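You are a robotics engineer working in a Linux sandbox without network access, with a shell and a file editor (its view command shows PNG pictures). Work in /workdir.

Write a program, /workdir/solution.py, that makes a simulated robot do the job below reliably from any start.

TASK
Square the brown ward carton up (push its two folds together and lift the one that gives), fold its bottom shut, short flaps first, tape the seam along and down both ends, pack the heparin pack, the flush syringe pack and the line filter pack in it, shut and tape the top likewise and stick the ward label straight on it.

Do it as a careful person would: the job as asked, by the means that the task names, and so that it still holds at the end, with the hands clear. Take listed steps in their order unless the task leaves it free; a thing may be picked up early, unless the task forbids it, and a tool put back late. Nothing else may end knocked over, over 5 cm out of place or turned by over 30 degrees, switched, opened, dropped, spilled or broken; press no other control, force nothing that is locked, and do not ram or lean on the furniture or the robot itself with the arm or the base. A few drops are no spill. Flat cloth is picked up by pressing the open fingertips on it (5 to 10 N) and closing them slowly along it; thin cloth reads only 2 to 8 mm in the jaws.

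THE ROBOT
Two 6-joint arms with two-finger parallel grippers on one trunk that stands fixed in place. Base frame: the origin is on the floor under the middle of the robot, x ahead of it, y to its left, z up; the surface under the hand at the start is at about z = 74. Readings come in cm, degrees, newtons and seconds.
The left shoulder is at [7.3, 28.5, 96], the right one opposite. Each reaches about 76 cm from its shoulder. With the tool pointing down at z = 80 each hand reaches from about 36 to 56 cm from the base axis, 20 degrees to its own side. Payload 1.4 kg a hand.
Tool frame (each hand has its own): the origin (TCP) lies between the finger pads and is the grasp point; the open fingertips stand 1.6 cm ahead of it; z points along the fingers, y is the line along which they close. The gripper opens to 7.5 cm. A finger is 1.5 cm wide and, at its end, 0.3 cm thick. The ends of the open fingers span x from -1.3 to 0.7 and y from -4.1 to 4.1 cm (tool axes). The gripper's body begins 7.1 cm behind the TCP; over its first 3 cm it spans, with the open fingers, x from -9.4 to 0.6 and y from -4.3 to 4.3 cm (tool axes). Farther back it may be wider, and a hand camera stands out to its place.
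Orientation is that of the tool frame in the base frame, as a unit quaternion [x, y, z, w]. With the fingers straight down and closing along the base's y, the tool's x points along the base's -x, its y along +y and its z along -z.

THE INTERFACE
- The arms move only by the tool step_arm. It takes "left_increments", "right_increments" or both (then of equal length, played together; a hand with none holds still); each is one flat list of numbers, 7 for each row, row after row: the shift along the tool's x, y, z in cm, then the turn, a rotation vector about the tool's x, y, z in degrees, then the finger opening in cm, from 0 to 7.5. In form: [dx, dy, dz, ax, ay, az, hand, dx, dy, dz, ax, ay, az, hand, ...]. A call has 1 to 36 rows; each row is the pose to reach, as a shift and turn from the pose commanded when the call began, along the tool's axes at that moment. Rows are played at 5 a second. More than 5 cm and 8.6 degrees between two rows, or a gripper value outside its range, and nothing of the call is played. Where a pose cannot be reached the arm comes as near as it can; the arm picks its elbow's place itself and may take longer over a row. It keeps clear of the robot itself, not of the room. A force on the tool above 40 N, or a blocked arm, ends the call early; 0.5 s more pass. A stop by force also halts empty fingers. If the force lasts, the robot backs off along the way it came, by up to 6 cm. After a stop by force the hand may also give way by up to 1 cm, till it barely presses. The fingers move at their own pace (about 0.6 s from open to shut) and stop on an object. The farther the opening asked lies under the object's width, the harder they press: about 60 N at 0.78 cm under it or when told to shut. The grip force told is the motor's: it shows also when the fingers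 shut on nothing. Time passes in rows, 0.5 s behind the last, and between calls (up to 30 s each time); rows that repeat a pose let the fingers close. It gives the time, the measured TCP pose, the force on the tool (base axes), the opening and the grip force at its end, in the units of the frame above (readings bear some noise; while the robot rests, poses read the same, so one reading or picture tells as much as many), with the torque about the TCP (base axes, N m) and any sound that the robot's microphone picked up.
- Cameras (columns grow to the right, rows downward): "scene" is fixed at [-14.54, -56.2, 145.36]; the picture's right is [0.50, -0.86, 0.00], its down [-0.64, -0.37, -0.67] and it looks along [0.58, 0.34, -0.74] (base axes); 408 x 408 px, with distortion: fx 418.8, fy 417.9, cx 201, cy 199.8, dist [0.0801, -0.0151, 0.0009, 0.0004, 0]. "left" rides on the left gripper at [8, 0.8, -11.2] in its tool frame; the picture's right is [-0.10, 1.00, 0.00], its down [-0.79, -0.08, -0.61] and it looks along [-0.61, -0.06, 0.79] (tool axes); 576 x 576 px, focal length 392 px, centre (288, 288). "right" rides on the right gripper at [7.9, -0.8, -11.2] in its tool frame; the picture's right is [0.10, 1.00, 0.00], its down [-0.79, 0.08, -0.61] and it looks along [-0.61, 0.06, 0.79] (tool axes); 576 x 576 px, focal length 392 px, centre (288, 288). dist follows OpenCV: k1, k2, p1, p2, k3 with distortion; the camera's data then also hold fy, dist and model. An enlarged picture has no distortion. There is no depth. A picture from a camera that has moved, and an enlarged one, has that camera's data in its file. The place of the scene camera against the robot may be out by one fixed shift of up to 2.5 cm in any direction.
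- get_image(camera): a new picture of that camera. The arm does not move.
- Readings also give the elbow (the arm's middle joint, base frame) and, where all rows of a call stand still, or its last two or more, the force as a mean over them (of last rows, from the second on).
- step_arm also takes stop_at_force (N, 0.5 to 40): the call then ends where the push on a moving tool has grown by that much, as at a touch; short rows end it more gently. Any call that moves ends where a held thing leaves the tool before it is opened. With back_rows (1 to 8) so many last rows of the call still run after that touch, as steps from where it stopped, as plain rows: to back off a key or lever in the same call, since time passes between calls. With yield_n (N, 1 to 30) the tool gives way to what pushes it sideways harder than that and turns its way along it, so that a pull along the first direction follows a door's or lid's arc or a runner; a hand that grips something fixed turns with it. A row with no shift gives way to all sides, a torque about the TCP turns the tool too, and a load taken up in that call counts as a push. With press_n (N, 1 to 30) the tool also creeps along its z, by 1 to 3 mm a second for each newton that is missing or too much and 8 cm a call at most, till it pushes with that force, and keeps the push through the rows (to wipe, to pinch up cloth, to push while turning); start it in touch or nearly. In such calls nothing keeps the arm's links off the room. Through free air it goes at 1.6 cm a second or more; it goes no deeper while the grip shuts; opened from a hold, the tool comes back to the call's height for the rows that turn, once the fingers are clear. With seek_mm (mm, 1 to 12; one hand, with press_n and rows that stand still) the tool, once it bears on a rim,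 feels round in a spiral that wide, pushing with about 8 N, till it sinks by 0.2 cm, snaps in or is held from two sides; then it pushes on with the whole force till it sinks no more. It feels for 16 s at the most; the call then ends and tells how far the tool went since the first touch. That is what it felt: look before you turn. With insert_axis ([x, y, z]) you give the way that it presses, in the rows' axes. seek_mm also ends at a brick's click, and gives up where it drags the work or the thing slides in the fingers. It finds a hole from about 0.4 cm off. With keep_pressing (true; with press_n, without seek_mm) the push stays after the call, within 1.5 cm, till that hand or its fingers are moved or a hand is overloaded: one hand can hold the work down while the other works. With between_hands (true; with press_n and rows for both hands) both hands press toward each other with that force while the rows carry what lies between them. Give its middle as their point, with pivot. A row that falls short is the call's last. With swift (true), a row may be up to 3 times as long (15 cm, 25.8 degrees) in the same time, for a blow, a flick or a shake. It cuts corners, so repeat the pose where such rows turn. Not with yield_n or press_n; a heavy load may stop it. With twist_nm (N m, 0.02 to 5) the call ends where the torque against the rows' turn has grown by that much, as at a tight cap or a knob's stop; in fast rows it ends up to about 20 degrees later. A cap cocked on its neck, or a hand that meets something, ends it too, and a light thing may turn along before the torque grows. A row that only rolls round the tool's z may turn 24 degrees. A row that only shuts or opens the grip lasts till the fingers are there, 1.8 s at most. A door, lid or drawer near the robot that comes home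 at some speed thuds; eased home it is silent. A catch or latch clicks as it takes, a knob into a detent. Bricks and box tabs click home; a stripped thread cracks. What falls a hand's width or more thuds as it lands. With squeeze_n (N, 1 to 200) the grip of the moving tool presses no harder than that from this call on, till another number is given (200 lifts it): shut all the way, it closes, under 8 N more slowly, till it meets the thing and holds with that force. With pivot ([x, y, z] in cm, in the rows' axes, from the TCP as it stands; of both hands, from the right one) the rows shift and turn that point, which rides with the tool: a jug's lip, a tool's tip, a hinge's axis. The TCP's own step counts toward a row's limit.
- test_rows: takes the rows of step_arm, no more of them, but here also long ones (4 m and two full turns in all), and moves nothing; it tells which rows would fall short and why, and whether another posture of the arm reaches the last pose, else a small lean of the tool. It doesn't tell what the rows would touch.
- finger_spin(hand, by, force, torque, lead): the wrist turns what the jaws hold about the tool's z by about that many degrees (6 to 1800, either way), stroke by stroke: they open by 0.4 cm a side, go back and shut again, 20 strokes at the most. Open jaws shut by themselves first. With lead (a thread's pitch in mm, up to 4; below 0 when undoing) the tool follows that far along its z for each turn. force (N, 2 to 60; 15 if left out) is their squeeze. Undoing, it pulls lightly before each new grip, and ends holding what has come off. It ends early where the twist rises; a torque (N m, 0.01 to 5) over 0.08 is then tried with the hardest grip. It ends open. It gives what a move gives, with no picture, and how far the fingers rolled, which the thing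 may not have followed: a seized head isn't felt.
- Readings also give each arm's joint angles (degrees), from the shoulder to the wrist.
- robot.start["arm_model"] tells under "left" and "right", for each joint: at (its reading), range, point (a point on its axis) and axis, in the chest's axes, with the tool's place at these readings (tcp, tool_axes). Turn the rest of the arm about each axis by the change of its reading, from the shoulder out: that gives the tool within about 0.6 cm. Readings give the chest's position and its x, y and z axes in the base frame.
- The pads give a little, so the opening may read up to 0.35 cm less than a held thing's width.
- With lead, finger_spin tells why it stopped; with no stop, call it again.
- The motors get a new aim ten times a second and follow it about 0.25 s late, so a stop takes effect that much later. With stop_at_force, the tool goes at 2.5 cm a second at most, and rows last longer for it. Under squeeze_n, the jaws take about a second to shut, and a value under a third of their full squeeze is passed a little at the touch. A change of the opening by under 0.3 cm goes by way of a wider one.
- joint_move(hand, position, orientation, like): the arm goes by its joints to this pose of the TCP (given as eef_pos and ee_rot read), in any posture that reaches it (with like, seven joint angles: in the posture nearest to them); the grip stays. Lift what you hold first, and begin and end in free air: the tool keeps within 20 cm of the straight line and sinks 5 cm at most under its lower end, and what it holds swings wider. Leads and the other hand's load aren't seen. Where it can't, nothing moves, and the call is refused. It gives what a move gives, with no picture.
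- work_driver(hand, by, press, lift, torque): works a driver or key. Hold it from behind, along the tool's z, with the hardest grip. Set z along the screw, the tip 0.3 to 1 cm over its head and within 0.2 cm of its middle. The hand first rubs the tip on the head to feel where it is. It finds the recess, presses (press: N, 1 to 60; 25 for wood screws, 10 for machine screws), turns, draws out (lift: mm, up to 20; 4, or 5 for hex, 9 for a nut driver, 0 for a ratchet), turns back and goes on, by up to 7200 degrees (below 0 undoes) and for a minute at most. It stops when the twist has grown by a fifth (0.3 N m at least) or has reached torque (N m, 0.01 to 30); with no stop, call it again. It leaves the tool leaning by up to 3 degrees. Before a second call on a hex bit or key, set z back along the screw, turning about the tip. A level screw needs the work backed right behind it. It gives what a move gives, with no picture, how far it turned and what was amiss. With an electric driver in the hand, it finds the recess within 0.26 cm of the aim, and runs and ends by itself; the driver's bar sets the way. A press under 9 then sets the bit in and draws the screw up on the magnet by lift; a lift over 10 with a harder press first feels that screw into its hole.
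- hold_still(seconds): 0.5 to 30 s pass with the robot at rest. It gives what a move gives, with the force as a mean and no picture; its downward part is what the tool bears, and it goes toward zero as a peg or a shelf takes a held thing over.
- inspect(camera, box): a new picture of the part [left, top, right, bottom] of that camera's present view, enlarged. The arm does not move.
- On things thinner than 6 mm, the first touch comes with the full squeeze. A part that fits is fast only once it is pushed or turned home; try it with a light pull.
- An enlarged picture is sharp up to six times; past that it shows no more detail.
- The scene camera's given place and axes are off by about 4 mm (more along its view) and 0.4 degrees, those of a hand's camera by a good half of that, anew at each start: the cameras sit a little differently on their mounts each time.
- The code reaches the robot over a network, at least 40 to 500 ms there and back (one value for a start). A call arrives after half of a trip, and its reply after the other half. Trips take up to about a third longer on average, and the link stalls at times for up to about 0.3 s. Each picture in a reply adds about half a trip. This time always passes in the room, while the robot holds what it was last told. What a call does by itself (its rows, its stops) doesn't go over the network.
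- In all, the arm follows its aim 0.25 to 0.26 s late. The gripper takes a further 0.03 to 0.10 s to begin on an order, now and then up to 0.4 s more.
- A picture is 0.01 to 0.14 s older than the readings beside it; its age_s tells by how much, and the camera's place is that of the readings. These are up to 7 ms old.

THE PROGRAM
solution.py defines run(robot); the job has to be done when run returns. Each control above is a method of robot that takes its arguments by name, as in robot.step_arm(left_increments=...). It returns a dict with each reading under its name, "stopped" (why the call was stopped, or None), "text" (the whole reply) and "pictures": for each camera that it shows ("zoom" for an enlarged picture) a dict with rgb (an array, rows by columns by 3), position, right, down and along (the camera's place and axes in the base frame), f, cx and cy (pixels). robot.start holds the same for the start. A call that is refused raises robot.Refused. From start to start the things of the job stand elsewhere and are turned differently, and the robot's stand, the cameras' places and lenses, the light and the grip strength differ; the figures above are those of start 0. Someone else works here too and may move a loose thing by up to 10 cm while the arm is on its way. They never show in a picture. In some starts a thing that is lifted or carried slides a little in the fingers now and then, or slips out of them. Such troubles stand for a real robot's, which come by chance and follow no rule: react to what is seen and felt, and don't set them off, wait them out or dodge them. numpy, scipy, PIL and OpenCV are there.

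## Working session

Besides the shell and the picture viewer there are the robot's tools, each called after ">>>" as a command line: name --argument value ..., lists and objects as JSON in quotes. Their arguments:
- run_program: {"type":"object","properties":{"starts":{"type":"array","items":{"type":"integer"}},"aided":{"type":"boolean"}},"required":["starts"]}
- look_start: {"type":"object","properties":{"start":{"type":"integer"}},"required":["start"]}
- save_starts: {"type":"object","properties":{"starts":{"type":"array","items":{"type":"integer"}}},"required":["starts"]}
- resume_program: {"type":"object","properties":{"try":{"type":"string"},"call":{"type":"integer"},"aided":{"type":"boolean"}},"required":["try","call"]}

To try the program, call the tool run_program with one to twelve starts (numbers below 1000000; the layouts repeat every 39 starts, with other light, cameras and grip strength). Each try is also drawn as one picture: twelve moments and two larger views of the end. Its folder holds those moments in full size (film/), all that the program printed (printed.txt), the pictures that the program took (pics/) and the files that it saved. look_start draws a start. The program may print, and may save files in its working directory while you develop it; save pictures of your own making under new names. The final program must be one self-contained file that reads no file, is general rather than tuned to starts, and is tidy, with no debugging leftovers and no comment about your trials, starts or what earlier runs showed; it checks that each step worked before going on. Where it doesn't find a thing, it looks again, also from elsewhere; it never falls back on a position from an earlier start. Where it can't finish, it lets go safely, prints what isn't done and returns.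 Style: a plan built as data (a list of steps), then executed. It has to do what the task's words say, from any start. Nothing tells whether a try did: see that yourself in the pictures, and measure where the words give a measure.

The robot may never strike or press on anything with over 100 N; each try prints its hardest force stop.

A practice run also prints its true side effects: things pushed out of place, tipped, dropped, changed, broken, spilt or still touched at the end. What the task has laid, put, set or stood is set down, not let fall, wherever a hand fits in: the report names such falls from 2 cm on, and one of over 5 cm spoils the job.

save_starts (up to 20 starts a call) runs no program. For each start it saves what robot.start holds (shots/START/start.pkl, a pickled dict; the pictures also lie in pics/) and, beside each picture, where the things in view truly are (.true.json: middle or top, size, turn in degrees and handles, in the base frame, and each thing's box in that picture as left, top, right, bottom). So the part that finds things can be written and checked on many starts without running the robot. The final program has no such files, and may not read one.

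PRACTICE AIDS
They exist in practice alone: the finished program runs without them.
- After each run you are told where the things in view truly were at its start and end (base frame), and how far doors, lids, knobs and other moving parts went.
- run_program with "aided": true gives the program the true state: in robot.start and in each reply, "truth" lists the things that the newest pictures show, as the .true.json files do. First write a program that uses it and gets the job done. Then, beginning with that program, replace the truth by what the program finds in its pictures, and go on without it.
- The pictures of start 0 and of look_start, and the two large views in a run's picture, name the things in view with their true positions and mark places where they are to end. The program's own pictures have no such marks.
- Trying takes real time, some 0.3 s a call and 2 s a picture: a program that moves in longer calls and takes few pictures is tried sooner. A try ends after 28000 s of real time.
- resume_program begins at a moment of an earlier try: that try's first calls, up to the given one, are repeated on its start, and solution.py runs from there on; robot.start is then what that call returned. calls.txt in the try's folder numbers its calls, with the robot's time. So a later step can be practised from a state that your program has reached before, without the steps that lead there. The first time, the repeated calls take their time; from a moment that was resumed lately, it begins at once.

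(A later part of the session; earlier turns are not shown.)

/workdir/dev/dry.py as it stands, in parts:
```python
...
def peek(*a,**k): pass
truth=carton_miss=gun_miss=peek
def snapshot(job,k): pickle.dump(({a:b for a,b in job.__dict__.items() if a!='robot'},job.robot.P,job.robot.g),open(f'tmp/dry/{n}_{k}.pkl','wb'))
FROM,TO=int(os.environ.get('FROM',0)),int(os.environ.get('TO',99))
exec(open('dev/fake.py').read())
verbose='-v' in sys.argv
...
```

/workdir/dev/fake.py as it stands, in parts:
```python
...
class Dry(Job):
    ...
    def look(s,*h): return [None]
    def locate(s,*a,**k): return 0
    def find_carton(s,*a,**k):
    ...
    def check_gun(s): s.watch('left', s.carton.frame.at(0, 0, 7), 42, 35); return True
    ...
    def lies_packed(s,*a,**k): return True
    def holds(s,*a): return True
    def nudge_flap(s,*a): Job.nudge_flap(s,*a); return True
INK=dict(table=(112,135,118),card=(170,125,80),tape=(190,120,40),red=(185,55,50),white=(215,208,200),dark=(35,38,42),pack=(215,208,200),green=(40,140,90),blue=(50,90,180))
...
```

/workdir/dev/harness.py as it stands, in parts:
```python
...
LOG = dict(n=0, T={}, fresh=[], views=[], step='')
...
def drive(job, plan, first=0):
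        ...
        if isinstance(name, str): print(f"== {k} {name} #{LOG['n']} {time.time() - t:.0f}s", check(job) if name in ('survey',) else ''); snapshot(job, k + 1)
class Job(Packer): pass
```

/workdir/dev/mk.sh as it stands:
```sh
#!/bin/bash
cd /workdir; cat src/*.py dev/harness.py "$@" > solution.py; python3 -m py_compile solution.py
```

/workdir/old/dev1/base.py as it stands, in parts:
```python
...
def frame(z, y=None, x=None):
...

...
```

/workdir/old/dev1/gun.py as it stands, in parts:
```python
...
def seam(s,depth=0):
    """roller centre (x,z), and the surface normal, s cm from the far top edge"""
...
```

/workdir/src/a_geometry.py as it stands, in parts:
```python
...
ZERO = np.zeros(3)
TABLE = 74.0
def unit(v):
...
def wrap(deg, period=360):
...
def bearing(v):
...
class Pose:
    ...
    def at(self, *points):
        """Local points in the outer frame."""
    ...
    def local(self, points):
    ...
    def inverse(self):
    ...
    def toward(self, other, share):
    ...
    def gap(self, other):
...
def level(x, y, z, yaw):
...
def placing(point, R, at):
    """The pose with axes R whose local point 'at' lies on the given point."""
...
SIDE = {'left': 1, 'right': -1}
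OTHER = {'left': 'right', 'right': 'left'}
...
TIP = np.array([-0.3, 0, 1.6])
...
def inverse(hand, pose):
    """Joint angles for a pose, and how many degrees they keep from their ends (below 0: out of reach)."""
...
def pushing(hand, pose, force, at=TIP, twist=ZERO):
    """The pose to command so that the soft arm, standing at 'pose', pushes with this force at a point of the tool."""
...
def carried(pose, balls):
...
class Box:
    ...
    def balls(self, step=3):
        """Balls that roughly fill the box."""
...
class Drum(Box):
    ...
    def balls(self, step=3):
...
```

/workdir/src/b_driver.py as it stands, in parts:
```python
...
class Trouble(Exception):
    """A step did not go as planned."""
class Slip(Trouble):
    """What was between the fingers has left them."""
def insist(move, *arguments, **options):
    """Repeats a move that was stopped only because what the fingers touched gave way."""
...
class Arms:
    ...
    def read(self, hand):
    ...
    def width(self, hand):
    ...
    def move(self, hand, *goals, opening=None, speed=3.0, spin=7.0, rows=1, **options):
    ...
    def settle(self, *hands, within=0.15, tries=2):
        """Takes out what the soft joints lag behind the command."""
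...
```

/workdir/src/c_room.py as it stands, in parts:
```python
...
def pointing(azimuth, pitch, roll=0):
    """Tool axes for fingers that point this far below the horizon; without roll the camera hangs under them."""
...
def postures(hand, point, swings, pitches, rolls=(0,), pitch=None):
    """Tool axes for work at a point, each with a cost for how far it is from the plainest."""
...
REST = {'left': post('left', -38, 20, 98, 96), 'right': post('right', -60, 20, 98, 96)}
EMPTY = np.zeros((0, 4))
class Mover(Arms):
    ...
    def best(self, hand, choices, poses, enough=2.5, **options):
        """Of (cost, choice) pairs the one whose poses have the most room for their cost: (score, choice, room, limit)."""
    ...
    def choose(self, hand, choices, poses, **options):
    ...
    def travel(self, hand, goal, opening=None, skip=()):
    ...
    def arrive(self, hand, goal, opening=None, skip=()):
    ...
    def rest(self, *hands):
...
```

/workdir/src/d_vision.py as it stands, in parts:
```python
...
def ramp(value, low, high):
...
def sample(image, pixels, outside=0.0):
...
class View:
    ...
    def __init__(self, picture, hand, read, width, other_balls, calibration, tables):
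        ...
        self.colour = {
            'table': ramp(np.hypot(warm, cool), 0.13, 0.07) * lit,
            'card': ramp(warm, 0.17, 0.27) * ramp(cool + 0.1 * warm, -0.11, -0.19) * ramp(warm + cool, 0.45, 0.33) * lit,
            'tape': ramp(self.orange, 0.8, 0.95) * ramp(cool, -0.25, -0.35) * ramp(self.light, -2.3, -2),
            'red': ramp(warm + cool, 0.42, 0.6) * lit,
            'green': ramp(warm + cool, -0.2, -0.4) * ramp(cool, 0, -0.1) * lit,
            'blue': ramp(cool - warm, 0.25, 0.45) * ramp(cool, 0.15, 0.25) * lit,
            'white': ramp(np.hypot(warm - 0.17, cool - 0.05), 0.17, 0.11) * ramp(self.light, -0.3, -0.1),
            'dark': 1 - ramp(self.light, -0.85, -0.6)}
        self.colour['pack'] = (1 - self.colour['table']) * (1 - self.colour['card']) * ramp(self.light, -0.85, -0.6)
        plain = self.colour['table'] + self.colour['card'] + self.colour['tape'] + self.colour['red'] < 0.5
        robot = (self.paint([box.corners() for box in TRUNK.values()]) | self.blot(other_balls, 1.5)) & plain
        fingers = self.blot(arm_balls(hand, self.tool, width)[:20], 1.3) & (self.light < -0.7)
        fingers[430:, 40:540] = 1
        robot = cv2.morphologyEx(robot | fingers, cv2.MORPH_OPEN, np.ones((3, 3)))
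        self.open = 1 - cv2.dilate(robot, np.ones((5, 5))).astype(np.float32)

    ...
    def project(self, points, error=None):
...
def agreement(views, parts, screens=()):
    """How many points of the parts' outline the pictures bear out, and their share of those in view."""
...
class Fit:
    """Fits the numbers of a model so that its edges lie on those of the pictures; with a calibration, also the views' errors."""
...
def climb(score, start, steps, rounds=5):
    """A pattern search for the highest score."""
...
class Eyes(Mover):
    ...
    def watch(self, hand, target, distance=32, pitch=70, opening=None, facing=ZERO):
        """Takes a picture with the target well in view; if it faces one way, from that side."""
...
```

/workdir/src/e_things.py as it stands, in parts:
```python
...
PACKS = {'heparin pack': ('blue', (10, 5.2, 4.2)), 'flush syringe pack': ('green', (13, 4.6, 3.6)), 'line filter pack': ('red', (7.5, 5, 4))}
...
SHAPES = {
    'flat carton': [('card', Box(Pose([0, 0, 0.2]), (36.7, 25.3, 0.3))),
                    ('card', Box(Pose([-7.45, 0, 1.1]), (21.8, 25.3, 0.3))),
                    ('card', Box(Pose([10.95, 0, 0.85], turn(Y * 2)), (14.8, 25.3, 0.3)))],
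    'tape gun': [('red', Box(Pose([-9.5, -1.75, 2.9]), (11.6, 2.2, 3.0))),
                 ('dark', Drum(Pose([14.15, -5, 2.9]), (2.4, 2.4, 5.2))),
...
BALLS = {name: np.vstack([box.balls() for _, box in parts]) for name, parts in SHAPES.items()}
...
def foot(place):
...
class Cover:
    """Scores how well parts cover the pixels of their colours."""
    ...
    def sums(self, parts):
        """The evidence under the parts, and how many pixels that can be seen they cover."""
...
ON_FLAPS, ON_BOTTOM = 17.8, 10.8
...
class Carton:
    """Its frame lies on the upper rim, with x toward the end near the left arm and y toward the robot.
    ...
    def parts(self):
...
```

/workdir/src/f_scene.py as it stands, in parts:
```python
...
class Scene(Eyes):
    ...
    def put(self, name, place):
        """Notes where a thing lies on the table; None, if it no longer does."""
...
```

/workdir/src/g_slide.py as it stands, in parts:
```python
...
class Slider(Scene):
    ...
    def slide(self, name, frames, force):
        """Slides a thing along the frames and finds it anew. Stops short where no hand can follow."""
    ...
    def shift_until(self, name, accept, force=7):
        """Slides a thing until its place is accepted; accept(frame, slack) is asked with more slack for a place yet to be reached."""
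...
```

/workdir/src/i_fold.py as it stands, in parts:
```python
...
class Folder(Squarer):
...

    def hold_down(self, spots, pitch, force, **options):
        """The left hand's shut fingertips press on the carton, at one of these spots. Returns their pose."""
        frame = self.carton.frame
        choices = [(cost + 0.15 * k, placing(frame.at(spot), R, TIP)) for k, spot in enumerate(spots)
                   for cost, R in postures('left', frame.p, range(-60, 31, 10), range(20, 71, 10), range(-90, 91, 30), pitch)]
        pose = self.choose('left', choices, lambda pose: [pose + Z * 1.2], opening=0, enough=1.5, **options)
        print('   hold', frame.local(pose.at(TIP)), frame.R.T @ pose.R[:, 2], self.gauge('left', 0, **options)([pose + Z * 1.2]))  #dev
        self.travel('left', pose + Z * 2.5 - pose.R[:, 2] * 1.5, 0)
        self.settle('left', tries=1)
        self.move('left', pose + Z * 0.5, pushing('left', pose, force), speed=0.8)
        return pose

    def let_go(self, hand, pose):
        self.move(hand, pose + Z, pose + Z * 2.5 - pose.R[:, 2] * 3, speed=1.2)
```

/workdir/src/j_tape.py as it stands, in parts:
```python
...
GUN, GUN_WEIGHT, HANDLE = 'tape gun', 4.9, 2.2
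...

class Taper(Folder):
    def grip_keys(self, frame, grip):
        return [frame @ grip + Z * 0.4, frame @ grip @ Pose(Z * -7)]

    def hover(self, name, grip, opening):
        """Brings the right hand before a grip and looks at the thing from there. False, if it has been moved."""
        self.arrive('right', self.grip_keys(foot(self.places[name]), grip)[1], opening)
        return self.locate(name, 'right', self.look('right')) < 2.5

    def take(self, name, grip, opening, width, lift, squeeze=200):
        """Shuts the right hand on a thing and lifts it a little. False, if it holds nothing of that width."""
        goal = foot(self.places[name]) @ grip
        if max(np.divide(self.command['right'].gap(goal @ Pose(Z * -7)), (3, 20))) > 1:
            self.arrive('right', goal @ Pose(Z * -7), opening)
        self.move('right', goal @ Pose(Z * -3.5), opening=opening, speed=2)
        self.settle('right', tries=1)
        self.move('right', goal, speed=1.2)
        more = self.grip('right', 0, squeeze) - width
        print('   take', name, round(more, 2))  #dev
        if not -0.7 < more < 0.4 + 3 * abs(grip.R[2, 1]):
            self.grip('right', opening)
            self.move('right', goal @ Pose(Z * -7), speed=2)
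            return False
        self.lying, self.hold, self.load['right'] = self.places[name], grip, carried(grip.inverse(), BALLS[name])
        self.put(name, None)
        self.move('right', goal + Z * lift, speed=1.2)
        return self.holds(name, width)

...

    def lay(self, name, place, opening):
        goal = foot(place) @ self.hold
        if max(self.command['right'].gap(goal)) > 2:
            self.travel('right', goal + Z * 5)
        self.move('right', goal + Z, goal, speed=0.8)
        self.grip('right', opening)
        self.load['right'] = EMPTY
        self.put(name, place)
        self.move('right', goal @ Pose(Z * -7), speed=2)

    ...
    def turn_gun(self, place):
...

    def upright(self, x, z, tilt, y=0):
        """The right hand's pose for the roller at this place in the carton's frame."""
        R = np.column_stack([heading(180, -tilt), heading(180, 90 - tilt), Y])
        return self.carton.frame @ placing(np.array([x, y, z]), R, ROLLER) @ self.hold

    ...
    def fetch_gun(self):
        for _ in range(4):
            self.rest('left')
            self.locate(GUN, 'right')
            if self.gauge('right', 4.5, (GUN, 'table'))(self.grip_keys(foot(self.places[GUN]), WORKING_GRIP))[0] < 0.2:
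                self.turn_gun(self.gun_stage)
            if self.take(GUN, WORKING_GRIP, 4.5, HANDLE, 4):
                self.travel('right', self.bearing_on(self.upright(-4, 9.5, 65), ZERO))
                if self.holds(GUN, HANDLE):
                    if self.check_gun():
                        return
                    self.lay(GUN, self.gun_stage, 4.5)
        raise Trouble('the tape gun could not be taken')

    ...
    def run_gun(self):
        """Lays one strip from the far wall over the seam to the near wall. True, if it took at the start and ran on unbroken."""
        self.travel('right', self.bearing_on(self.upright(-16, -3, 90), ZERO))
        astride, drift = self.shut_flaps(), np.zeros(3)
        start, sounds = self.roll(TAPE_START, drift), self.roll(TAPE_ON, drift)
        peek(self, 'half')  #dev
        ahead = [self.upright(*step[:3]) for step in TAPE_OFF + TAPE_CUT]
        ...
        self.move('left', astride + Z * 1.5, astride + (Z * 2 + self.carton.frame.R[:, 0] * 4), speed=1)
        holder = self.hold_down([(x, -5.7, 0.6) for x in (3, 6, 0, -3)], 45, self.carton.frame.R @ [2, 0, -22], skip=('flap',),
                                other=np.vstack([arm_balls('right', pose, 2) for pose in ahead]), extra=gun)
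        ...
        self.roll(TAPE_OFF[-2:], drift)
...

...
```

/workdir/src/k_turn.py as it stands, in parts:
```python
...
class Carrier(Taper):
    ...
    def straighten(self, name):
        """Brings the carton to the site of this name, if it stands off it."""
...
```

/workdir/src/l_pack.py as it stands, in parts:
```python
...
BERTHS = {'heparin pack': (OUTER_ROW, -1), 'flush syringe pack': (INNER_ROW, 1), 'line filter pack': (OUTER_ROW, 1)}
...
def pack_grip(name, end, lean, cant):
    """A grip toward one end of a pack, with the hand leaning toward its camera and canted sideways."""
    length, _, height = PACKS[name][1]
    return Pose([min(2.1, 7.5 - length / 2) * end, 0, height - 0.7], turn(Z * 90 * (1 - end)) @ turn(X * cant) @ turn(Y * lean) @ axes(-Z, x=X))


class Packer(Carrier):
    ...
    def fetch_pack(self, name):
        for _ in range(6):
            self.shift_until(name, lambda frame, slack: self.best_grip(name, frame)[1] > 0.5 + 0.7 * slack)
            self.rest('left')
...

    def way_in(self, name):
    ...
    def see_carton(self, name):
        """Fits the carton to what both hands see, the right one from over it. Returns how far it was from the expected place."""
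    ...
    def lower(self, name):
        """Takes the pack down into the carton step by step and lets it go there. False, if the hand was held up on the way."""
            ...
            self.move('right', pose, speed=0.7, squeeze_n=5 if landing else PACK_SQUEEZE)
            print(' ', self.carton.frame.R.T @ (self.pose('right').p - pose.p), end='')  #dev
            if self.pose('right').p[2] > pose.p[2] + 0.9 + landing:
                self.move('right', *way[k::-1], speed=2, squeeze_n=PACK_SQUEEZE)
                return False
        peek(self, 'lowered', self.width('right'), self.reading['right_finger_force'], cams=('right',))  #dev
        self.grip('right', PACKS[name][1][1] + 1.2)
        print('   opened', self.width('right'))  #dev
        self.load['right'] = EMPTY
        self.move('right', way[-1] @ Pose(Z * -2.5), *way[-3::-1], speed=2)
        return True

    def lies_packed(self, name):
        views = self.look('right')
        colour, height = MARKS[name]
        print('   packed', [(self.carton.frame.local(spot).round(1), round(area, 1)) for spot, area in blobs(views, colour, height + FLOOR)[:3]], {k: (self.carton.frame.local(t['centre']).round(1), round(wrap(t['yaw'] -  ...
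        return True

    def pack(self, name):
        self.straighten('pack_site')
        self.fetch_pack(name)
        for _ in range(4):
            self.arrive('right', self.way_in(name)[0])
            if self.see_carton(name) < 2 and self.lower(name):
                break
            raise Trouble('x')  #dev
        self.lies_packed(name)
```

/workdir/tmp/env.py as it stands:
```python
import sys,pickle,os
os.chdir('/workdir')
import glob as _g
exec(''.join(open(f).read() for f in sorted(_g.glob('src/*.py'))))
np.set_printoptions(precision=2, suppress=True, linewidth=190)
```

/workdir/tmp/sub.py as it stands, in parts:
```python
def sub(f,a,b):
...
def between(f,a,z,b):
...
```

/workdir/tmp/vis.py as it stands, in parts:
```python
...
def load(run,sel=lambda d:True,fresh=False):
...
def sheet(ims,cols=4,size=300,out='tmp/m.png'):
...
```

```bash
cd /workdir; cat > tmp/t1.py <<'E'
exec(open('/workdir/tmp/vis.py').read())
for run in ('runs/086_start22','runs/079_start22'):
  V=load(run,lambda d:d['step']=='pack' and d['hand']=='right')
  ims=[]
  for v in V:
    places,c=v.rec['job']; C=Carton(*c)
    loc=C.frame.local(v.tool.p)
    if abs(loc[0])<3 and abs(loc[1])<4 and v.rec['width']>0:
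        out=[]
        for p in ((5.2,-3.7,-5.85),(-1.9,2.4,-6.45),(-5.5,-3.7,-6.05)):
            px=v.project(C.frame.at(np.array(p)+np.array([(x,y,0) for x in (-2,-1,0,1,2) for y in (-1.2,0,1.2)])))
            o=sample(v.orange,px[None])[0]; l=sample(v.light,px[None])[0]; op=sample(v.open,px[None])[0]
            out.append((np.median(o[op>.9]).round(2),np.median(l[op>.9]).round(2),op.mean().round(1)))
        print(v.rec['n'],loc.round(1),v.rec['width'],[tuple(map(float,np.round(o,2))) for o in out])
        ims+= [v.rgb, np.uint8(np.dstack([np.clip(v.orange*255,0,255)]*3))]
  if '086' in run: sheet(ims,4,380)
E
python3 tmp/t1.py 2>&1 | grep -v Warn
```

```text
308 [ 0.8 -2.  15.6] 5.53 [(0.12999999523162842, 0.07999999821186066, 1.0), (0.6000000238418579, -0.6299999952316284, 1.0), (0.5699999928474426, -0.5699999928474426, 0.20000000298023224)]
329 [ 0.9 -2.1 15.6] 6.39 [(0.10000000149011612, 0.3799999952316284, 1.0), (-0.009999999776482582, -0.15000000596046448, 1.0), (0.6299999952316284, -0.6800000071525574, 0.20000000298023224)]
343 [-0.8  0.  15.5] 4.82 [(0.6000000238418579, -1.059999942779541, 0.20000000298023224), (0.6100000143051147, -1.2400000095367432, 1.0), (0.14000000059604645, -0.05000000074505806, 1.0)]
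368 [-0.8 -0.2 15.5] 5.8 [(-0.009999999776482582, -0.09000000357627869, 0.20000000298023224), (-0.009999999776482582, 0.029999999329447746, 1.0), (0.09000000357627869, -0.03999999910593033, 1.0)]
391 [-0.7 -1.9 15.5] 5.34 [(0.699999988079071, -0.7200000286102295, 0.20000000298023224), (0.03999999910593033, -0.009999999776482582, 1.0), (0.8100000023841858, -0.949999988079071, 1.0)]
411 [-0.9 -1.8 15.4] 6.18 [(0.10000000149011612, 0.4399999976158142, 0.20000000298023224), (0.1599999964237213, -0.10999999940395355, 1.0), (0.1899999976158142, -0.17000000178813934, 1.0)]
307 [ 0.5  2.6 15.1] 5.42 [(0.699999988079071, -0.6700000166893005, 1.0), (0.699999988079071, -0.6899999976158142, 1.0), (0.029999999329447746, -0.12999999523162842, 0.4000000059604645)]
334 [ 0.7  2.4 14.9] 6.48 [(0.6100000143051147, -0.699999988079071, 1.0), (0.5400000214576721, -0.6299999952316284, 1.0), (0.5600000023841858, -0.5199999809265137, 0.30000001192092896)]
345 [ 1.5 -1.7 18.1] 4.89 [(0.6399999856948853, -0.7200000286102295, 1.0), (0.6100000143051147, -0.6800000071525574, 1.0), (0.10000000149011612, 0.4699999988079071, 1.0)]
378 [ 1.7 -2.  16.3] 4.48 [(0.6100000143051147, -0.6600000262260437, 1.0), (0.27000001072883606, -0.3199999928474426, 1.0), (0.07999999821186066, 0.5799999833106995, 1.0)]
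409 [ 1.9 -1.9 16.2] 4.5 [(0.38999998569488525, -0.6499999761581421, 1.0), (0.5899999737739563, -0.6200000047683716, 1.0), (0.07999999821186066, 0.5199999809265137, 1.0)]
436 [ 1.8 -2.3 16.2] 4.5 [(0.6600000262260437, -0.75, 1.0), (0.5600000023841858, -0.5799999833106995, 1.0), (0.07999999821186066, 0.5400000214576721, 1.0)]
462 [ 1.9 -2.1 16.1] 4.5 [(0.11999999731779099, 0.1599999964237213, 1.0), (0.18000000715255737, -0.3100000023841858, 1.0), (0.07999999821186066, 0.5299999713897705, 1.0)]
```

View /workdir/tmp/m.png

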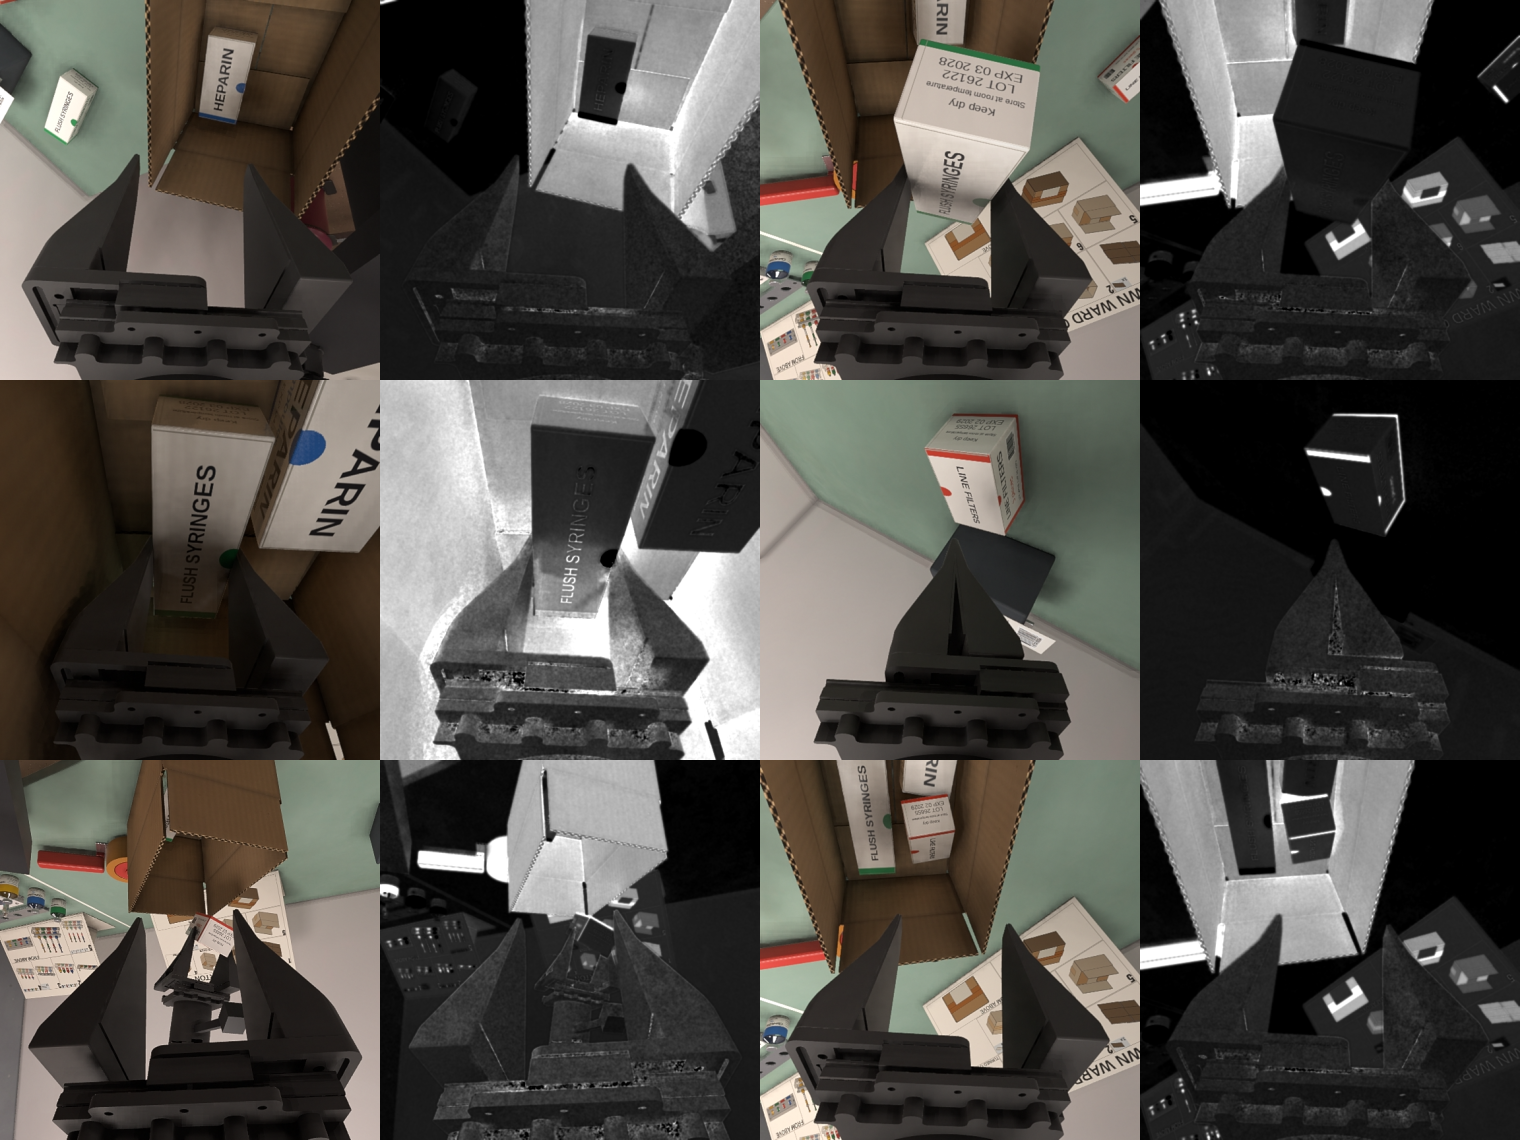

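```bash
cd /workdir; cat > tmp/e1.py <<'E'
from sub import *
f='src/l_pack.py'
sub(f,"""    return Pose([min(2.1, 7.5 - length / 2) * end, 0, height - 0.7],""","""    return Pose([min(length / 2 - 1.3 + lean * 0.012, 7.4 - length / 2) * end, 0, height - 0.7],""")
sub(f,"""        self.load['right'] = EMPTY
        self.move('right', way[-1] @ Pose(Z * -2.5)""","""        self.release()
        self.move('right', way[-1] @ Pose(Z * -2.5)""")
sub(f,"""        peek(self, 'lowered', self.width('right'), self.reading['right_finger_force'], cams=('right',))  #dev
        self.grip('right', PACKS[name][1][1] + 1.2)
        print('   opened', self.width('right'))  #dev
""","""        self.grip('right', PACKS[name][1][1] + 1.2)
""")
sub(f,"""            print(' ', self.carton.frame.R.T @ (self.pose('right').p - pose.p), end='')  #dev
""","""            if k in (7, 10, 12): print(' ', self.carton.frame.R.T @ (self.pose('right').p - pose.p), end='')  #dev
""")
between(f,"    def lies_packed(self, name):",None,'''    def lies_packed(self, name):
        """Whether the carton shows something pale inside, away from the packs that went in before this one."""
        self.travel('right', self.way_in(name)[0])
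        view, = self.look('right')
        spots = np.array([(x, y, -6.2) for x in np.arange(-9.5, 10) for y in np.arange(-6, 7)])
        for earlier in list(PACKS)[:list(PACKS).index(name)]:
            keys, end = BERTHS[earlier]
            middle = (keys[-1][0] - pack_grip(earlier, 1, 12, 0).p[0]) * end, keys[-1][1]
            spots = spots[(abs(spots[:, :2] - middle) > np.divide(PACKS[earlier][1][:2], 2) + 1).any(axis=1)]
        pixels = view.project(self.carton.frame.at(spots))[None]
        area = (sample(view.colour['pale'] * view.open, pixels) > 0.5).sum()
        print('   packed', area, {k: (self.carton.frame.local(t['centre']).round(1), round(wrap(t['yaw'] - self.carton.frame.yaw, 180)), t['tilt']) for k, t in LOG['T'].items() if k == name})  #dev
        return area > 15

    def pack(self, name):
        if name == self.dropped and self.lies_packed(name):
            self.put(name, None)
            return
        self.straighten('pack_site')
        self.fetch_pack(name)
        for _ in range(3):
            self.arrive('right', self.way_in(name)[0])
            self.keep_hold()
            moved = self.see_carton(name)
            if np.linalg.norm((self.carton.values[:3] - self.pack_site) / (1, 1, 2)) > 6:
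                raise Trouble('the carton has left its site')
            if moved < 2 and self.lower(name):
                break
        else:
            raise Trouble('the %s does not go down into the carton' % name)
        if not self.lies_packed(name):
            self.put(name, (*self.carton.values[:2], 0))
            self.dropped = name
            raise Trouble('the %s is not to be seen in the carton' % name)
''')
sub(f,"""        for _ in range(6):
            self.shift_until(name,""","""        if name == self.dropped:
            self.locate(name, 'right')
        for _ in range(6):
            self.shift_until(name,""")
f='src/d_vision.py'
sub(f,"""            'dark': 1 -""","""            'pale': ramp(self.orange, 0.45, 0.3) * ramp(self.light, -1.0, -0.7),
            'dark': 1 -""")
f='src/j_tape.py'
sub(f,"""class Taper(Folder):
""","""class Taper(Folder):
    held = dropped = None

""")
sub(f,"""        self.lying, self.hold, self.load['right'] = self.places[name], grip, carried(grip.inverse(), BALLS[name])
""","""        self.held, self.lying, self.held_width = name, self.places[name], width
        self.hold, self.load['right'] = grip, carried(grip.inverse(), BALLS[name])
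""")
between(f,"        return self.holds(name, width)","    def lay(","""        self.keep_hold()
        return True

    def holds(self):
        return self.width('right') > self.held_width - 1.3

    def keep_hold(self):
        if not self.holds():
            raise Slip('the %s has slipped from the fingers' % self.held)

    def release(self):
        self.held, self.load['right'] = None, EMPTY

""")
sub(f,"""        self.load['right'] = EMPTY
        self.put(name, place)""","""        self.release()
        self.put(name, place)""")
sub(f,"""                if self.holds(GUN, HANDLE):
                    if self.check_gun():
                        return
                    self.lay(GUN, self.gun_stage, 4.5)
""","""                self.keep_hold()
                if self.check_gun():
                    return
                self.lay(GUN, self.gun_stage, 4.5)
""")
sub(f,"self.hold_down([(x, -5.7","self.hold_down('left', [(x, -5.7")
sub(f,"""    def upright(self""","""    def return_gun(self):
        self.rest('left')
        if self.locate(GUN, 'right') < 99 and abs(self.places[GUN][2] - self.gun_start[2]) + np.hypot(*(self.places[GUN] - self.gun_start)[:2]) * 4 > 10:
            self.turn_gun(self.gun_start)
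        for _ in range(3):
            if np.hypot(*(self.places[GUN] - self.gun_home)[:2]) < 2.5:
                return
            here = foot(self.places[GUN])
            self.slide(GUN, [here.toward(foot(self.gun_home), share) for share in np.linspace(0, 1, 8)], 9)
        raise Trouble('the tape gun does not slide back to its place')

    def upright(self""")
sub(f,"""        if self.locate(GUN, 'right') < 99 and abs(self.places[GUN][2] - self.gun_start[2]) + np.hypot(*(self.places[GUN] - self.gun_start)[:2]) * 4 > 10:""",
"""        self.locate(GUN, 'right')
        if np.linalg.norm((self.places[GUN] - self.gun_start) / (1, 1, 5)) > 2.5:""")
f='src/i_fold.py'
between(f,"    def hold_down(","    def let_go(",'''    def hold_down(self, hand, spots, pitch, force, **options):
        """A hand's shut fingertips press on the carton, at one of these spots. Returns their pose."""
        frame = self.carton.frame
        choices = [(cost + 0.15 * k, placing(frame.at(spot), R, TIP)) for k, spot in enumerate(spots)
                   for cost, R in postures(hand, frame.p, np.arange(-60, 31, 10) * SIDE[hand], range(20, 71, 10), range(-90, 91, 30), pitch)]
        pose = self.choose(hand, choices, lambda pose: [pose + Z * 1.2], opening=0, enough=1.5, **options)
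        print('   hold', frame.local(pose.at(TIP)), frame.R.T @ pose.R[:, 2], self.gauge(hand, 0, **options)([pose + Z * 1.2]))  #dev
        self.travel(hand, pose + Z * 2.5 - pose.R[:, 2] * 1.5, 0)
        self.settle(hand, tries=1)
        self.move(hand, pose + Z * 0.5, pushing(hand, pose, force), speed=0.8)
        return pose

''')
sub('dev/harness.py',"class Job(Packer): pass","")
sub('dev/fake.py',"def holds(s,*a): return True","def holds(s,*a): return True\n    def see_label(s,hand,goal): s.watch(hand,goal.p,30,60); return goal")
E
PYTHONPATH=tmp python3 tmp/e1.py
cat > src/m_label.py <<'E'


# ---------------------------------------------------------------- the label; its frame has y along it, away from the end that is pinched

LABEL, LID = 'ward label', 0.6
PAPER = SHAPES[LABEL][1][1]
DROOPING = np.array([(x, y, -0.55 * (y + 5), 1) for x in (-3, 0, 3) for y in (-1, 1.5, 4)])
# Its places on the carton's top, each with a cost: lengthwise, beside the seam.
LABEL_SPOTS = [(abs(x) * 0.2 + abs(abs(y) - 2.8) * 0.5, level(x, y, LID, yaw)) for x in (0, -1.5, 1.5) for y in (2.8, -2.8, 1.5, -1.5) for yaw in (90, -90)]
WIPES = [(x * (-1) ** k, y, 0) for k, y in enumerate([0, 1.3, 2.6, 3.9, 5, 3.2, 1.3, -0.6, -1.8, -2.9, -4, -5]) for x in (-3.2, 3.2)]


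def on_label(aside, pitch, roll):
    """A hand that pinches the label's free end, pointing this far off its length."""
    return placing(np.array([np.clip(aside / 20, -1.9, 1.9), -4.2, 0]), pointing(90 + aside, pitch, roll), TIP)


class Labeller(Packer):
    def fed_label(self):
        return foot(self.places[LABEL]) @ PAPER.pose

    def peeling(self, grip):
        """The hand's way before the label, onto it and off the feeder with it."""
        frame, back = self.fed_label(), unit(grip.R[:, 2] * [-1, -1, 0])
        return [frame @ (grip + shift) for shift in (back * 5.5, ZERO, (0, -0.5, 2), (0, -2.5, 5), back * 3 + (0, -7, 7))]

    def laying(self, goal, aside, pitch, roll):
        """The hand's way down with the label, which trails over the carton till it lies flat, and out from under it."""
        grip = on_label(aside, pitch, roll)
        return [goal @ (grip + shift) for shift in ((0, 3, 9), (0, 2, 4), Z * 0.9, unit(grip.R[:, 2] * [-1, -1, 0]) * 4.5 + Z * 1.2)]

    def choose_label_way(self):
        """The hand that takes the label, its grip, its pitch over the carton and the label's place there."""
        results = []
        for hand in SIDE:
            away = self.balls(OTHER[hand], REST[OTHER[hand]])
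            gauge = self.gauge(hand, 3, (LABEL + ' 1',), away)
            grips = [(abs(aside + 50 * SIDE[hand]) * 0.01 + abs(pitch - 15) * 0.03, (aside, pitch, roll))
                     for aside in range(-90, 91, 10) for pitch in (8, 15, 22, 30) for roll in (-90, 90)]
            grips = [(cost + 3 * max(0, 0.6 - room), grip) for cost, grip in grips
                     for room in [gauge([pose + Z * 0.3 for pose in self.peeling(on_label(*grip))], 0)[0]] if room > 0.1]
            choices = [(cost + more + (pitch - 15) * 0.03, (grip, pitch, spot)) for cost, grip in grips for more, spot in LABEL_SPOTS for pitch in (15, 24, 33)]

            def poses(choice):
                (aside, _, roll), pitch, spot = choice
                return [pose + Z * 0.8 for pose in self.laying(self.carton.frame @ spot, aside, pitch, roll)[::-1]]

            results.append((*self.best(hand, choices, poses, enough=0.8, opening=1, other=away), hand))
        _, choice, room, _, hand = max(results, key=lambda result: result[0])
        if room < 0.1:
            raise Trouble('no hand can take the label to the carton')
        print('   label way', hand, choice[:2], choice[2].p, choice[2].yaw, round(_ if 0 else room, 1))  #dev
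        return hand, *choice

    def peel_label(self):
        for _ in range(4):
            hand, grip, pitch, spot = self.choose_label_way()
            self.rest(OTHER[hand])
            self.arrive(hand, self.peeling(on_label(*grip))[0], 3)
            if self.locate(LABEL, hand, self.look(hand)) < 2.5:
                break
        way = self.peeling(on_label(*grip))
        self.arrive(hand, way[0], 3)
        self.move(hand, way[1], speed=1)
        self.settle(hand, tries=1)
        self.grip(hand, 0)
        peek(self, 'label pinched', self.width(hand), label_miss(self, hand))  #dev
        for pose in way[2:]:
            insist(self.move, hand, pose, speed=0.7)
        self.load[hand] = carried(on_label(*grip).inverse(), DROOPING)
        peek(self, 'label peeled', self.width(hand), label_miss(self, hand))  #dev
        return hand, (grip[0], pitch, grip[2]), spot

    def see_label(self, hand, guess):
        """Fits the carton, and the label that lies on it, to a picture from this hand. Returns the label's frame, or None."""
        views, height = self.watch(hand, guess.p, 30, 60), self.carton.height
        start = self.carton.frame.inverse() @ guess

        def paper(values):
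            return [('pale', Box(Carton(values[3:], height).frame @ level(values[0], values[1], LID + 0.2, values[2]), PAPER.size))]

        cover = Cover(views, ['pale', 'card'])
        guess = np.r_[start.p[:2], start.yaw, self.carton.values]
        _, first = climb(lambda values: cover.sums(Carton(values[3:], height).parts() + paper(values))[0], guess, (1, 1, 5, 1, 1, 3, 0, 0, 0, 0, 0), 3)
        fit = Fit(views, lambda values: paper(values) + Carton(values[3:], height).parts(), guess, (2, 2, 10, 3, 3, 8, 1, 0.5, 0.5, 0.5, 0.5), start=first)
        count, match = agreement(views, paper(fit.values))
        print('   label seen', fit.values[:6], fit.doubt[:3], count, round(match, 2), label_on(self))  #dev
        if count < 20 or match < 0.4:
            return None
        return self.carton.frame @ level(*fit.values[:2], LID, fit.values[2])

    def wipe_label(self, frame):
        """The right hand's shut fingertips rub the label down, to and fro, without leaving it."""
        def poses(R):
            return [placing(frame.at(point), R, TIP) for point in [ZERO, *WIPES]]

        self.rest('left')
        R = self.choose('right', postures('right', frame.p, range(-40, 41, 10), (30, 36, 41), (-90, 90), 38),
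                        lambda R: [pose + Z * 2 for pose in poses(R)[::5]], opening=0, enough=1.5)
        way = poses(R)
        self.arrive('right', way[0] + Z * 3, 0)
        self.move('right', way[0] + Z * 0.5, *[pushing('right', pose, -Z * 8) for pose in way], way[-1] + Z * 2, way[-1] + Z * 7, speed=1.6)

    def stick_label(self):
        self.find_carton(loose=0)
        hand, grip, spot = self.peel_label()
        goal = aim = self.carton.frame @ spot
        self.arrive(hand, self.laying(aim, *grip)[0])
        for last in (False, False, False, True):
            way = self.laying(aim, *grip)
            load, self.load[hand] = self.load[hand], EMPTY
            insist(self.move, hand, *way[1:3], speed=0.7)
            self.settle(hand, tries=1)
            found = self.see_label(OTHER[hand], goal)
            if found is None:
                raise Trouble('the label did not come along to the carton')
            shift, angle = found.gap(goal)
            if last or shift < 0.9 and angle < 1.5:
                break
            aim = goal @ found.inverse() @ aim
            self.move(hand, way[1], speed=1)
        inside = self.carton.frame.inverse() @ found
        spots = [inside.at(x * -np.sign(grip[0] + 0.1), y, 0) for x, y in ((1.5, 1), (2.5, 0), (1.5, 3), (2.5, 3), (0, 4), (2.8, -1.5))]
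        holder = self.hold_down(OTHER[hand], spots, 45, -Z * 10)
        peek(self, 'label held', label_on(self))  #dev
        insist(self.grip, hand, 1.2)
        insist(self.move, hand, way[3], way[3] + Z * 3, speed=0.6)
        self.let_go(OTHER[hand], holder)
        peek(self, 'label left', label_on(self))  #dev
        self.wipe_label(found)
        found = self.see_label('right', found)
        if found is None or found.gap(goal)[1] > 6:
            raise Trouble('the label does not lie straight on the carton')
E
cat >> dev/harness.py <<'E'
def label_miss(job, hand):
    t = LOG['T'].get('ward label'); return t and (job.pose(hand).local(t['centre']).round(1), t['yaw'], t['tilt'])
def label_on(job):
    T = LOG['T']; t = T['ward label']; a, b = np.array(T['left wall']['centre']), np.array(T['right wall']['centre']); B = level(*(a + b)[:2] / 2, TABLE + ON_BOTTOM, bearing(a - b))
    return 'true', B.local(t['centre']).round(1), round(wrap(t['yaw'] - B.yaw)), t['tilt'], t.get('foot_top_z'), 'ward label' in LOG['fresh']
class Job(Labeller): pass
E
sed -i 's/^truth=carton_miss=gun_miss=peek/truth=carton_miss=gun_miss=label_miss=label_on=peek/' dev/dry.py
cat > dev/r1.py <<'E'
STEPS_DEV=[('survey',),('make_room',),('take_flap',),('square',),('stage_gun',),('fold_short_flaps',149),('fold_long_flaps',),('tape',),('straighten','turn_site'),('turn_over',),
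 ('choose_pack_site',),*[('pack',n) for n in PACKS],('straighten','turn_site'),('fold_short_flaps',145),('fold_long_flaps',),('tape',),('stick_label',),('return_gun',),('rest','left','right')]
def run(robot): drive(Job(robot),STEPS_DEV)
E
dev/mk.sh dev/r1.py; (SHOW="label way,hold [" python3 dev/dry.py 2 4 7 8 11 13 18 23 24 > tmp/d1.txt 2>&1 & SHOW="label way,hold [" python3 dev/dry.py 26 27 28 29 30 33 34 35 36 > tmp/d2.txt 2>&1; wait); cat tmp/d1.txt tmp/d2.txt | cut -c1-900
```

```text
2 [ 41. -24. 124.] 434 18 43s 2 hold [ 3.  -5.7  0.6] [-0.71  0.28 -0.64] (np.float64(1.4660465522719903), 'arm')|hold [ 3.  -5.7  0.6] [-0.71  0.28 -0.64] (np.float64(1.8041741582300255), 'arm')|label way right ((30, 15, -90), 15) [0.  2.8 0.6] 90.0 0.7|hold [-1.   1.3  0.6] [-0.66  0.4  -0.64] (np.float64(1.153557521937301), 'carton inner flap') run_gun:1896 l arm -0.5|run_gun:1903 r arm -1.1|lower:2084 r table -0.1|grip:414 r table -0.1|roll:28 r arm -0.0|roll:28 r arm -0.1|run_gun:1903 r arm -1.3|hold_down:1671 l arm -0.0|grip:414 r arm -0.5|insist:275 r arm -0.0
4 [ 38. -18. 124.] 441 34 41s 3 hold [ 3.  -5.7  0.6] [-0.66  0.39 -0.64] (np.float64(1.492325260585961), 'arm')|hold [ 3.  -5.7  0.6] [-0.72  0.27 -0.64] (np.float64(1.726791728550556), 'arm')|label way right ((40, 15, -90), 15) [ 0.  -2.8  0.6] 90.0 0.7|hold [-1.  -4.3  0.6] [-0.6   0.22 -0.77] (np.float64(1.1782088886237856), 'carton outer flap') take:1723 r crossbar -1.7|turn_gun:1769 r crossbar -1.7|run_gun:1896 l arm -0.4|run_gun:1903 r arm -0.0|lower:2084 r table -0.1|grip:414 r table -0.1|roll:28 r arm -0.3|roll:28 r arm -0.2|roll:28 r arm -0.1|run_gun:1903 r arm -1.5|lay:1741 r crossbar -2.0|grip:414 r crossbar -1.0
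7 [ 41. -24. 124.] 421 22 39s 3 hold [ 3.  -5.7  0.6] [-0.71  0.28 -0.64] (np.float64(1.4660465522719903), 'arm')|hold [ 3.  -5.7  0.6] [-0.71  0.28 -0.64] (np.float64(1.8041741582300255), 'arm')|label way right ((40, 30, -90), 15) [0.  2.8 0.6] 90.0 0.7|hold [-1.   1.3  0.6] [-0.71  0.28 -0.64] (np.float64(1.153557521937301), 'carton inner flap') run_gun:1896 l arm -0.6|run_gun:1903 r arm -1.1|take:1723 r reach -0.0|roll:28 r arm -0.0|run_gun:1903 r arm -1.3|hold_down:1671 l arm -0.0|grip:414 r arm -0.4|insist:275 r arm -0.0
8 [ 39.5 -22.5 124. ] 439 25 46s 3 hold [ 3.  -5.7  0.6] [-0.71  0.28 -0.64] (np.float64(1.5712230935729559), 'arm')|hold [ 3.  -5.7  0.6] [-0.71  0.28 -0.64] (np.float64(1.8337053923436462), 'carton outer wall')|label way right ((20, 15, -90), 15) [0.  2.8 0.6] 90.0 0.7|hold [-1.   1.3  0.6] [-0.57  0.51 -0.64] (np.float64(1.153557521937301), 'carton inner flap') square:1512 l reach -0.1|take:1723 r crossbar -1.7|turn_gun:1769 r crossbar -1.2|run_gun:1896 l arm -0.6|run_gun:1903 r arm -1.1|take:1723 r reach -0.4|lower:2084 r table -0.1|grip:414 r table -0.1|roll:28 r arm -0.0|run_gun:1903 r arm -1.3|grip:414 r arm -0.3|wipe_label:2229 r reach -0.1|turn_gun:1769 r crossbar -1.7|lay:1741 r crossbar -1.7|grip:414 r crossbar -1.0
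11 [ 41. -24. 124.] 434 14 42s 2 hold [ 3.  -5.7  0.6] [-0.71  0.28 -0.64] (np.float64(1.4660465522719903), 'arm')|hold [ 3.  -5.7  0.6] [-0.71  0.28 -0.64] (np.float64(1.8041741582300255), 'arm')|label way right ((30, 15, -90), 15) [0.  2.8 0.6] 90.0 0.7|hold [-1.   1.3  0.6] [-0.66  0.4  -0.64] (np.float64(1.153557521937301), 'carton inner flap') take:1723 r crossbar -1.7|turn_gun:1769 r crossbar -1.7|run_gun:1896 l arm -0.5|run_gun:1903 r arm -1.0|lower:2084 r table -0.4|grip:414 r table -0.4|roll:28 r arm -0.0|run_gun:1903 r arm -1.2|hold_down:1671 l arm -0.0|grip:414 r arm -0.4|lay:1741 r crossbar -2.0|grip:414 r crossbar -1.0
13 [ 38.  -16.5 124. ] 52 0 28s 3 TROUBLE 52 stage_gun there is no place to lay the tape gun ready ['stage_gun:1793'] 
18 [ 41. -24. 124.] 410 13 38s 1 hold [ 3.  -5.7  0.6] [-0.71  0.28 -0.64] (np.float64(1.4660465522719903), 'arm')|hold [ 3.  -5.7  0.6] [-0.71  0.28 -0.64] (np.float64(1.8041741582300255), 'arm')|label way left ((-10, 15, 90), 15) [0.  2.8 0.6] 90.0 0.7|hold [-1.   4.3  0.6] [-0.26 -0.59 -0.77] (np.float64(1.1782088886237856), 'carton inner flap') run_gun:1896 l arm -0.5|run_gun:1903 r arm -1.1|lower:2084 r table -0.4|grip:414 r table -0.4|roll:28 r arm -0.0|roll:28 r arm -0.1|run_gun:1903 r arm -1.3
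23 [ 41. -24. 124.] 433 19 39s 2 hold [ 3.  -5.7  0.6] [-0.71  0.28 -0.64] (np.float64(1.4660465522719903), 'arm')|hold [ 3.  -5.7  0.6] [-0.71  0.28 -0.64] (np.float64(1.8041741582300255), 'arm')|label way right ((30, 15, -90), 15) [0.  2.8 0.6] 90.0 0.7|hold [-1.   1.3  0.6] [-0.66  0.4  -0.64] (np.float64(1.153557521937301), 'carton inner flap') run_gun:1896 l arm -0.5|run_gun:1903 r arm -1.0|run_gun:1903 r arm -1.2|grip:414 r arm -0.4
24 [ 41. -24. 124.] 428 19 36s 1 hold [ 3.  -5.7  0.6] [-0.71  0.28 -0.64] (np.float64(1.4660465522719903), 'arm')|hold [ 3.  -5.7  0.6] [-0.71  0.28 -0.64] (np.float64(1.8041741582300255), 'arm')|label way right ((20, 30, -90), 15) [0.  2.8 0.6] 90.0 0.7|hold [0.  0.3 0.6] [-0.66  0.4  -0.64] (np.float64(1.0962046198050106), 'arm') run_gun:1896 l arm -0.5|run_gun:1903 r arm -1.1|run_gun:1903 r arm -1.2|hold_down:1671 l arm -0.9|grip:414 r arm -1.3|insist:275 r arm -1.1
26 [ 41. -24. 124.] 429 16 45s 1 hold [ 3.  -5.7  0.6] [-0.71  0.28 -0.64] (np.float64(1.4660465522719903), 'arm')|hold [ 3.  -5.7  0.6] [-0.71  0.28 -0.64] (np.float64(1.8041741582300255), 'arm')|label way right ((50, 15, -90), 24) [ 0.  -2.8  0.6] 90.0 1.0|hold [-1.  -4.3  0.6] [-0.71  0.28 -0.64] (np.float64(1.1535575219373013), 'carton outer flap') run_gun:1896 l arm -0.6|run_gun:1903 r arm -1.1|lower:2084 r table -0.4|grip:414 r table -0.4|lower:2084 r table -0.1|grip:414 r table -0.1|roll:28 r arm -0.0|roll:28 r arm -0.1|run_gun:1903 r arm -1.3|grip:414 r arm -0.2
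27 [ 41. -24. 124.] 422 14 37s 0 hold [ 3.  -5.7  0.6] [-0.71  0.28 -0.64] (np.float64(1.4660465522719903), 'arm')|hold [ 3.  -5.7  0.6] [-0.71  0.28 -0.64] (np.float64(1.8041741582300255), 'arm')|label way right ((40, 22, -90), 15) [0.  2.8 0.6] 90.0 0.7|hold [-1.   1.3  0.6] [-0.71  0.28 -0.64] (np.float64(1.153557521937301), 'carton inner flap') run_gun:1896 l arm -0.5|run_gun:1903 r arm -1.1|roll:28 r arm -0.0|roll:28 r arm -0.1|run_gun:1903 r arm -1.3|hold_down:1671 l arm -0.0|grip:414 r arm -0.5|insist:275 r arm -0.0
28 [ 39.5 -24.  124. ] 434 16 38s 2 hold [ 3.  -5.7  0.6] [-0.71  0.29 -0.64] (np.float64(1.7578026829957012), 'arm')|hold [ 3.  -5.7  0.6] [-0.71  0.29 -0.64] (np.float64(1.8250869752316667), 'carton outer wall')|label way right ((40, 15, -90), 15) [ 0.  -2.8  0.6] 90.0 0.7|hold [-1.  -4.3  0.6] [-0.64  0.02 -0.77] (np.float64(1.1299998178972996), 'carton outer flap') run_gun:1896 l arm -0.6|run_gun:1903 r arm -0.9|lower:2084 r table -0.4|grip:414 r table -0.4|run_gun:1903 r arm -1.0|hold_down:1671 l arm -1.1|grip:414 r arm -1.6|insist:275 r arm -1.4
29 [ 41. -24. 124.] 423 23 42s 3 hold [ 3.  -5.7  0.6] [-0.71  0.28 -0.64] (np.float64(1.4660465522719903), 'arm')|hold [ 3.  -5.7  0.6] [-0.71  0.28 -0.64] (np.float64(1.8041741582300255), 'arm')|label way right ((10, 15, -90), 15) [ 0.  -2.8  0.6] 90.0 0.7|hold [ 0.  -5.3  0.6] [-0.58  0.5  -0.64] (np.float64(0.7734808688489266), 'arm') run_gun:1896 l arm -0.5|run_gun:1903 r arm -1.1|roll:28 r arm -0.0|roll:28 r arm -0.1|run_gun:1903 r arm -1.3|hold_down:1671 l arm -1.3|grip:414 r arm -1.8|insist:275 r arm -3.6|let_go:1675 l arm -3.3
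30 [ 39.5 -18.  124. ] 436 21 44s 2 hold [ 3.  -5.7  0.6] [-0.76  0.42 -0.5 ] (np.float64(1.4576695921552174), 'carton outer wall')|hold [ 3.  -5.7  0.6] [-0.72  0.25 -0.64] (np.float64(1.5178898366236873), 'arm')|label way left ((-40, 15, -90), 15) [ 0.  -2.8  0.6] 90.0 0.9|hold [-1.  -1.3  0.6] [-0.16 -0.62 -0.77] (np.float64(1.1782088886237854), 'carton outer flap') take:1723 r crossbar -1.7|turn_gun:1769 r crossbar -1.0|twist:1553 r arm -0.0|grip:414 r arm -0.0|twist:1560 r arm -0.1|run_gun:1896 l arm -0.4|take:1723 r reach -0.1|roll:28 r arm -0.5|roll:28 r arm -0.4|roll:28 r arm -0.3|roll:28 r arm -0.1|run_gun:1903 r arm -1.7|turn_gun:1769 r crossbar -1.7|lay:1741 r crossbar -2.0|grip:414 r crossbar -1.0
33 [ 39.5 -21.  124. ] 186 6 19s 1 hold [ 3.  -5.7  0.6] [-0.58  0.5  -0.64] (np.float64(1.4869137519118976), 'gun 1 3')|TROUBLE 192 turn_over no room for the left hand (heparin pack 0) ['turn_over:2004', 'carry:1975', 'choose:532'] run_gun:1896 l arm -0.5|roll:28 r arm -0.3|roll:28 r arm -0.1|roll:28 r arm -0.4
34 [ 41. -24. 124.] 429 19 40s 1 hold [ 3.  -5.7  0.6] [-0.71  0.28 -0.64] (np.float64(1.4660465522719903), 'arm')|hold [ 3.  -5.7  0.6] [-0.71  0.28 -0.64] (np.float64(1.8041741582300255), 'arm')|label way left ((-30, 15, 90), 15) [ 0.  -2.8  0.6] 90.0 0.7|hold [-1.  -1.3  0.6] [-0.26 -0.59 -0.77] (np.float64(1.1782088886237854), 'carton outer flap') run_gun:1896 l arm -0.5|run_gun:1903 r arm -1.1|lower:2084 r table -0.4|grip:414 r table -0.4|roll:28 r arm -0.0|roll:28 r arm -0.1|run_gun:1903 r arm -1.3
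35 [ 39.5 -22.5 124. ] 209 6 23s 2 hold [ 3.  -5.7  0.6] [-0.71  0.28 -0.64] (np.float64(1.5712230935729559), 'arm')|TROUBLE 215 pack no free way for the right hand (arm) ['pack:2115', 'arrive:588', 'travel:585', 'route:577'] run_gun:1896 l arm -0.6|run_gun:1903 r arm -1.1|hover:1703 r arm -2.0|take:1711 r arm -1.1
36 [ 41. -24. 124.] 421 14 38s 3 hold [ 3.  -5.7  0.6] [-0.71  0.28 -0.64] (np.float64(1.4660465522719903), 'arm')|hold [ 3.  -5.7  0.6] [-0.71  0.28 -0.64] (np.float64(1.8041741582300255), 'arm')|label way left ((-10, 15, -90), 15) [ 0.  -2.8  0.6] 90.0 0.7|hold [-1.  -1.3  0.6] [-0.26 -0.59 -0.77] (np.float64(1.1782088886237854), 'carton outer flap') run_gun:1896 l arm -0.5|run_gun:1903 r arm -1.1|roll:28 r arm -0.0|run_gun:1903 r arm -1.3
```

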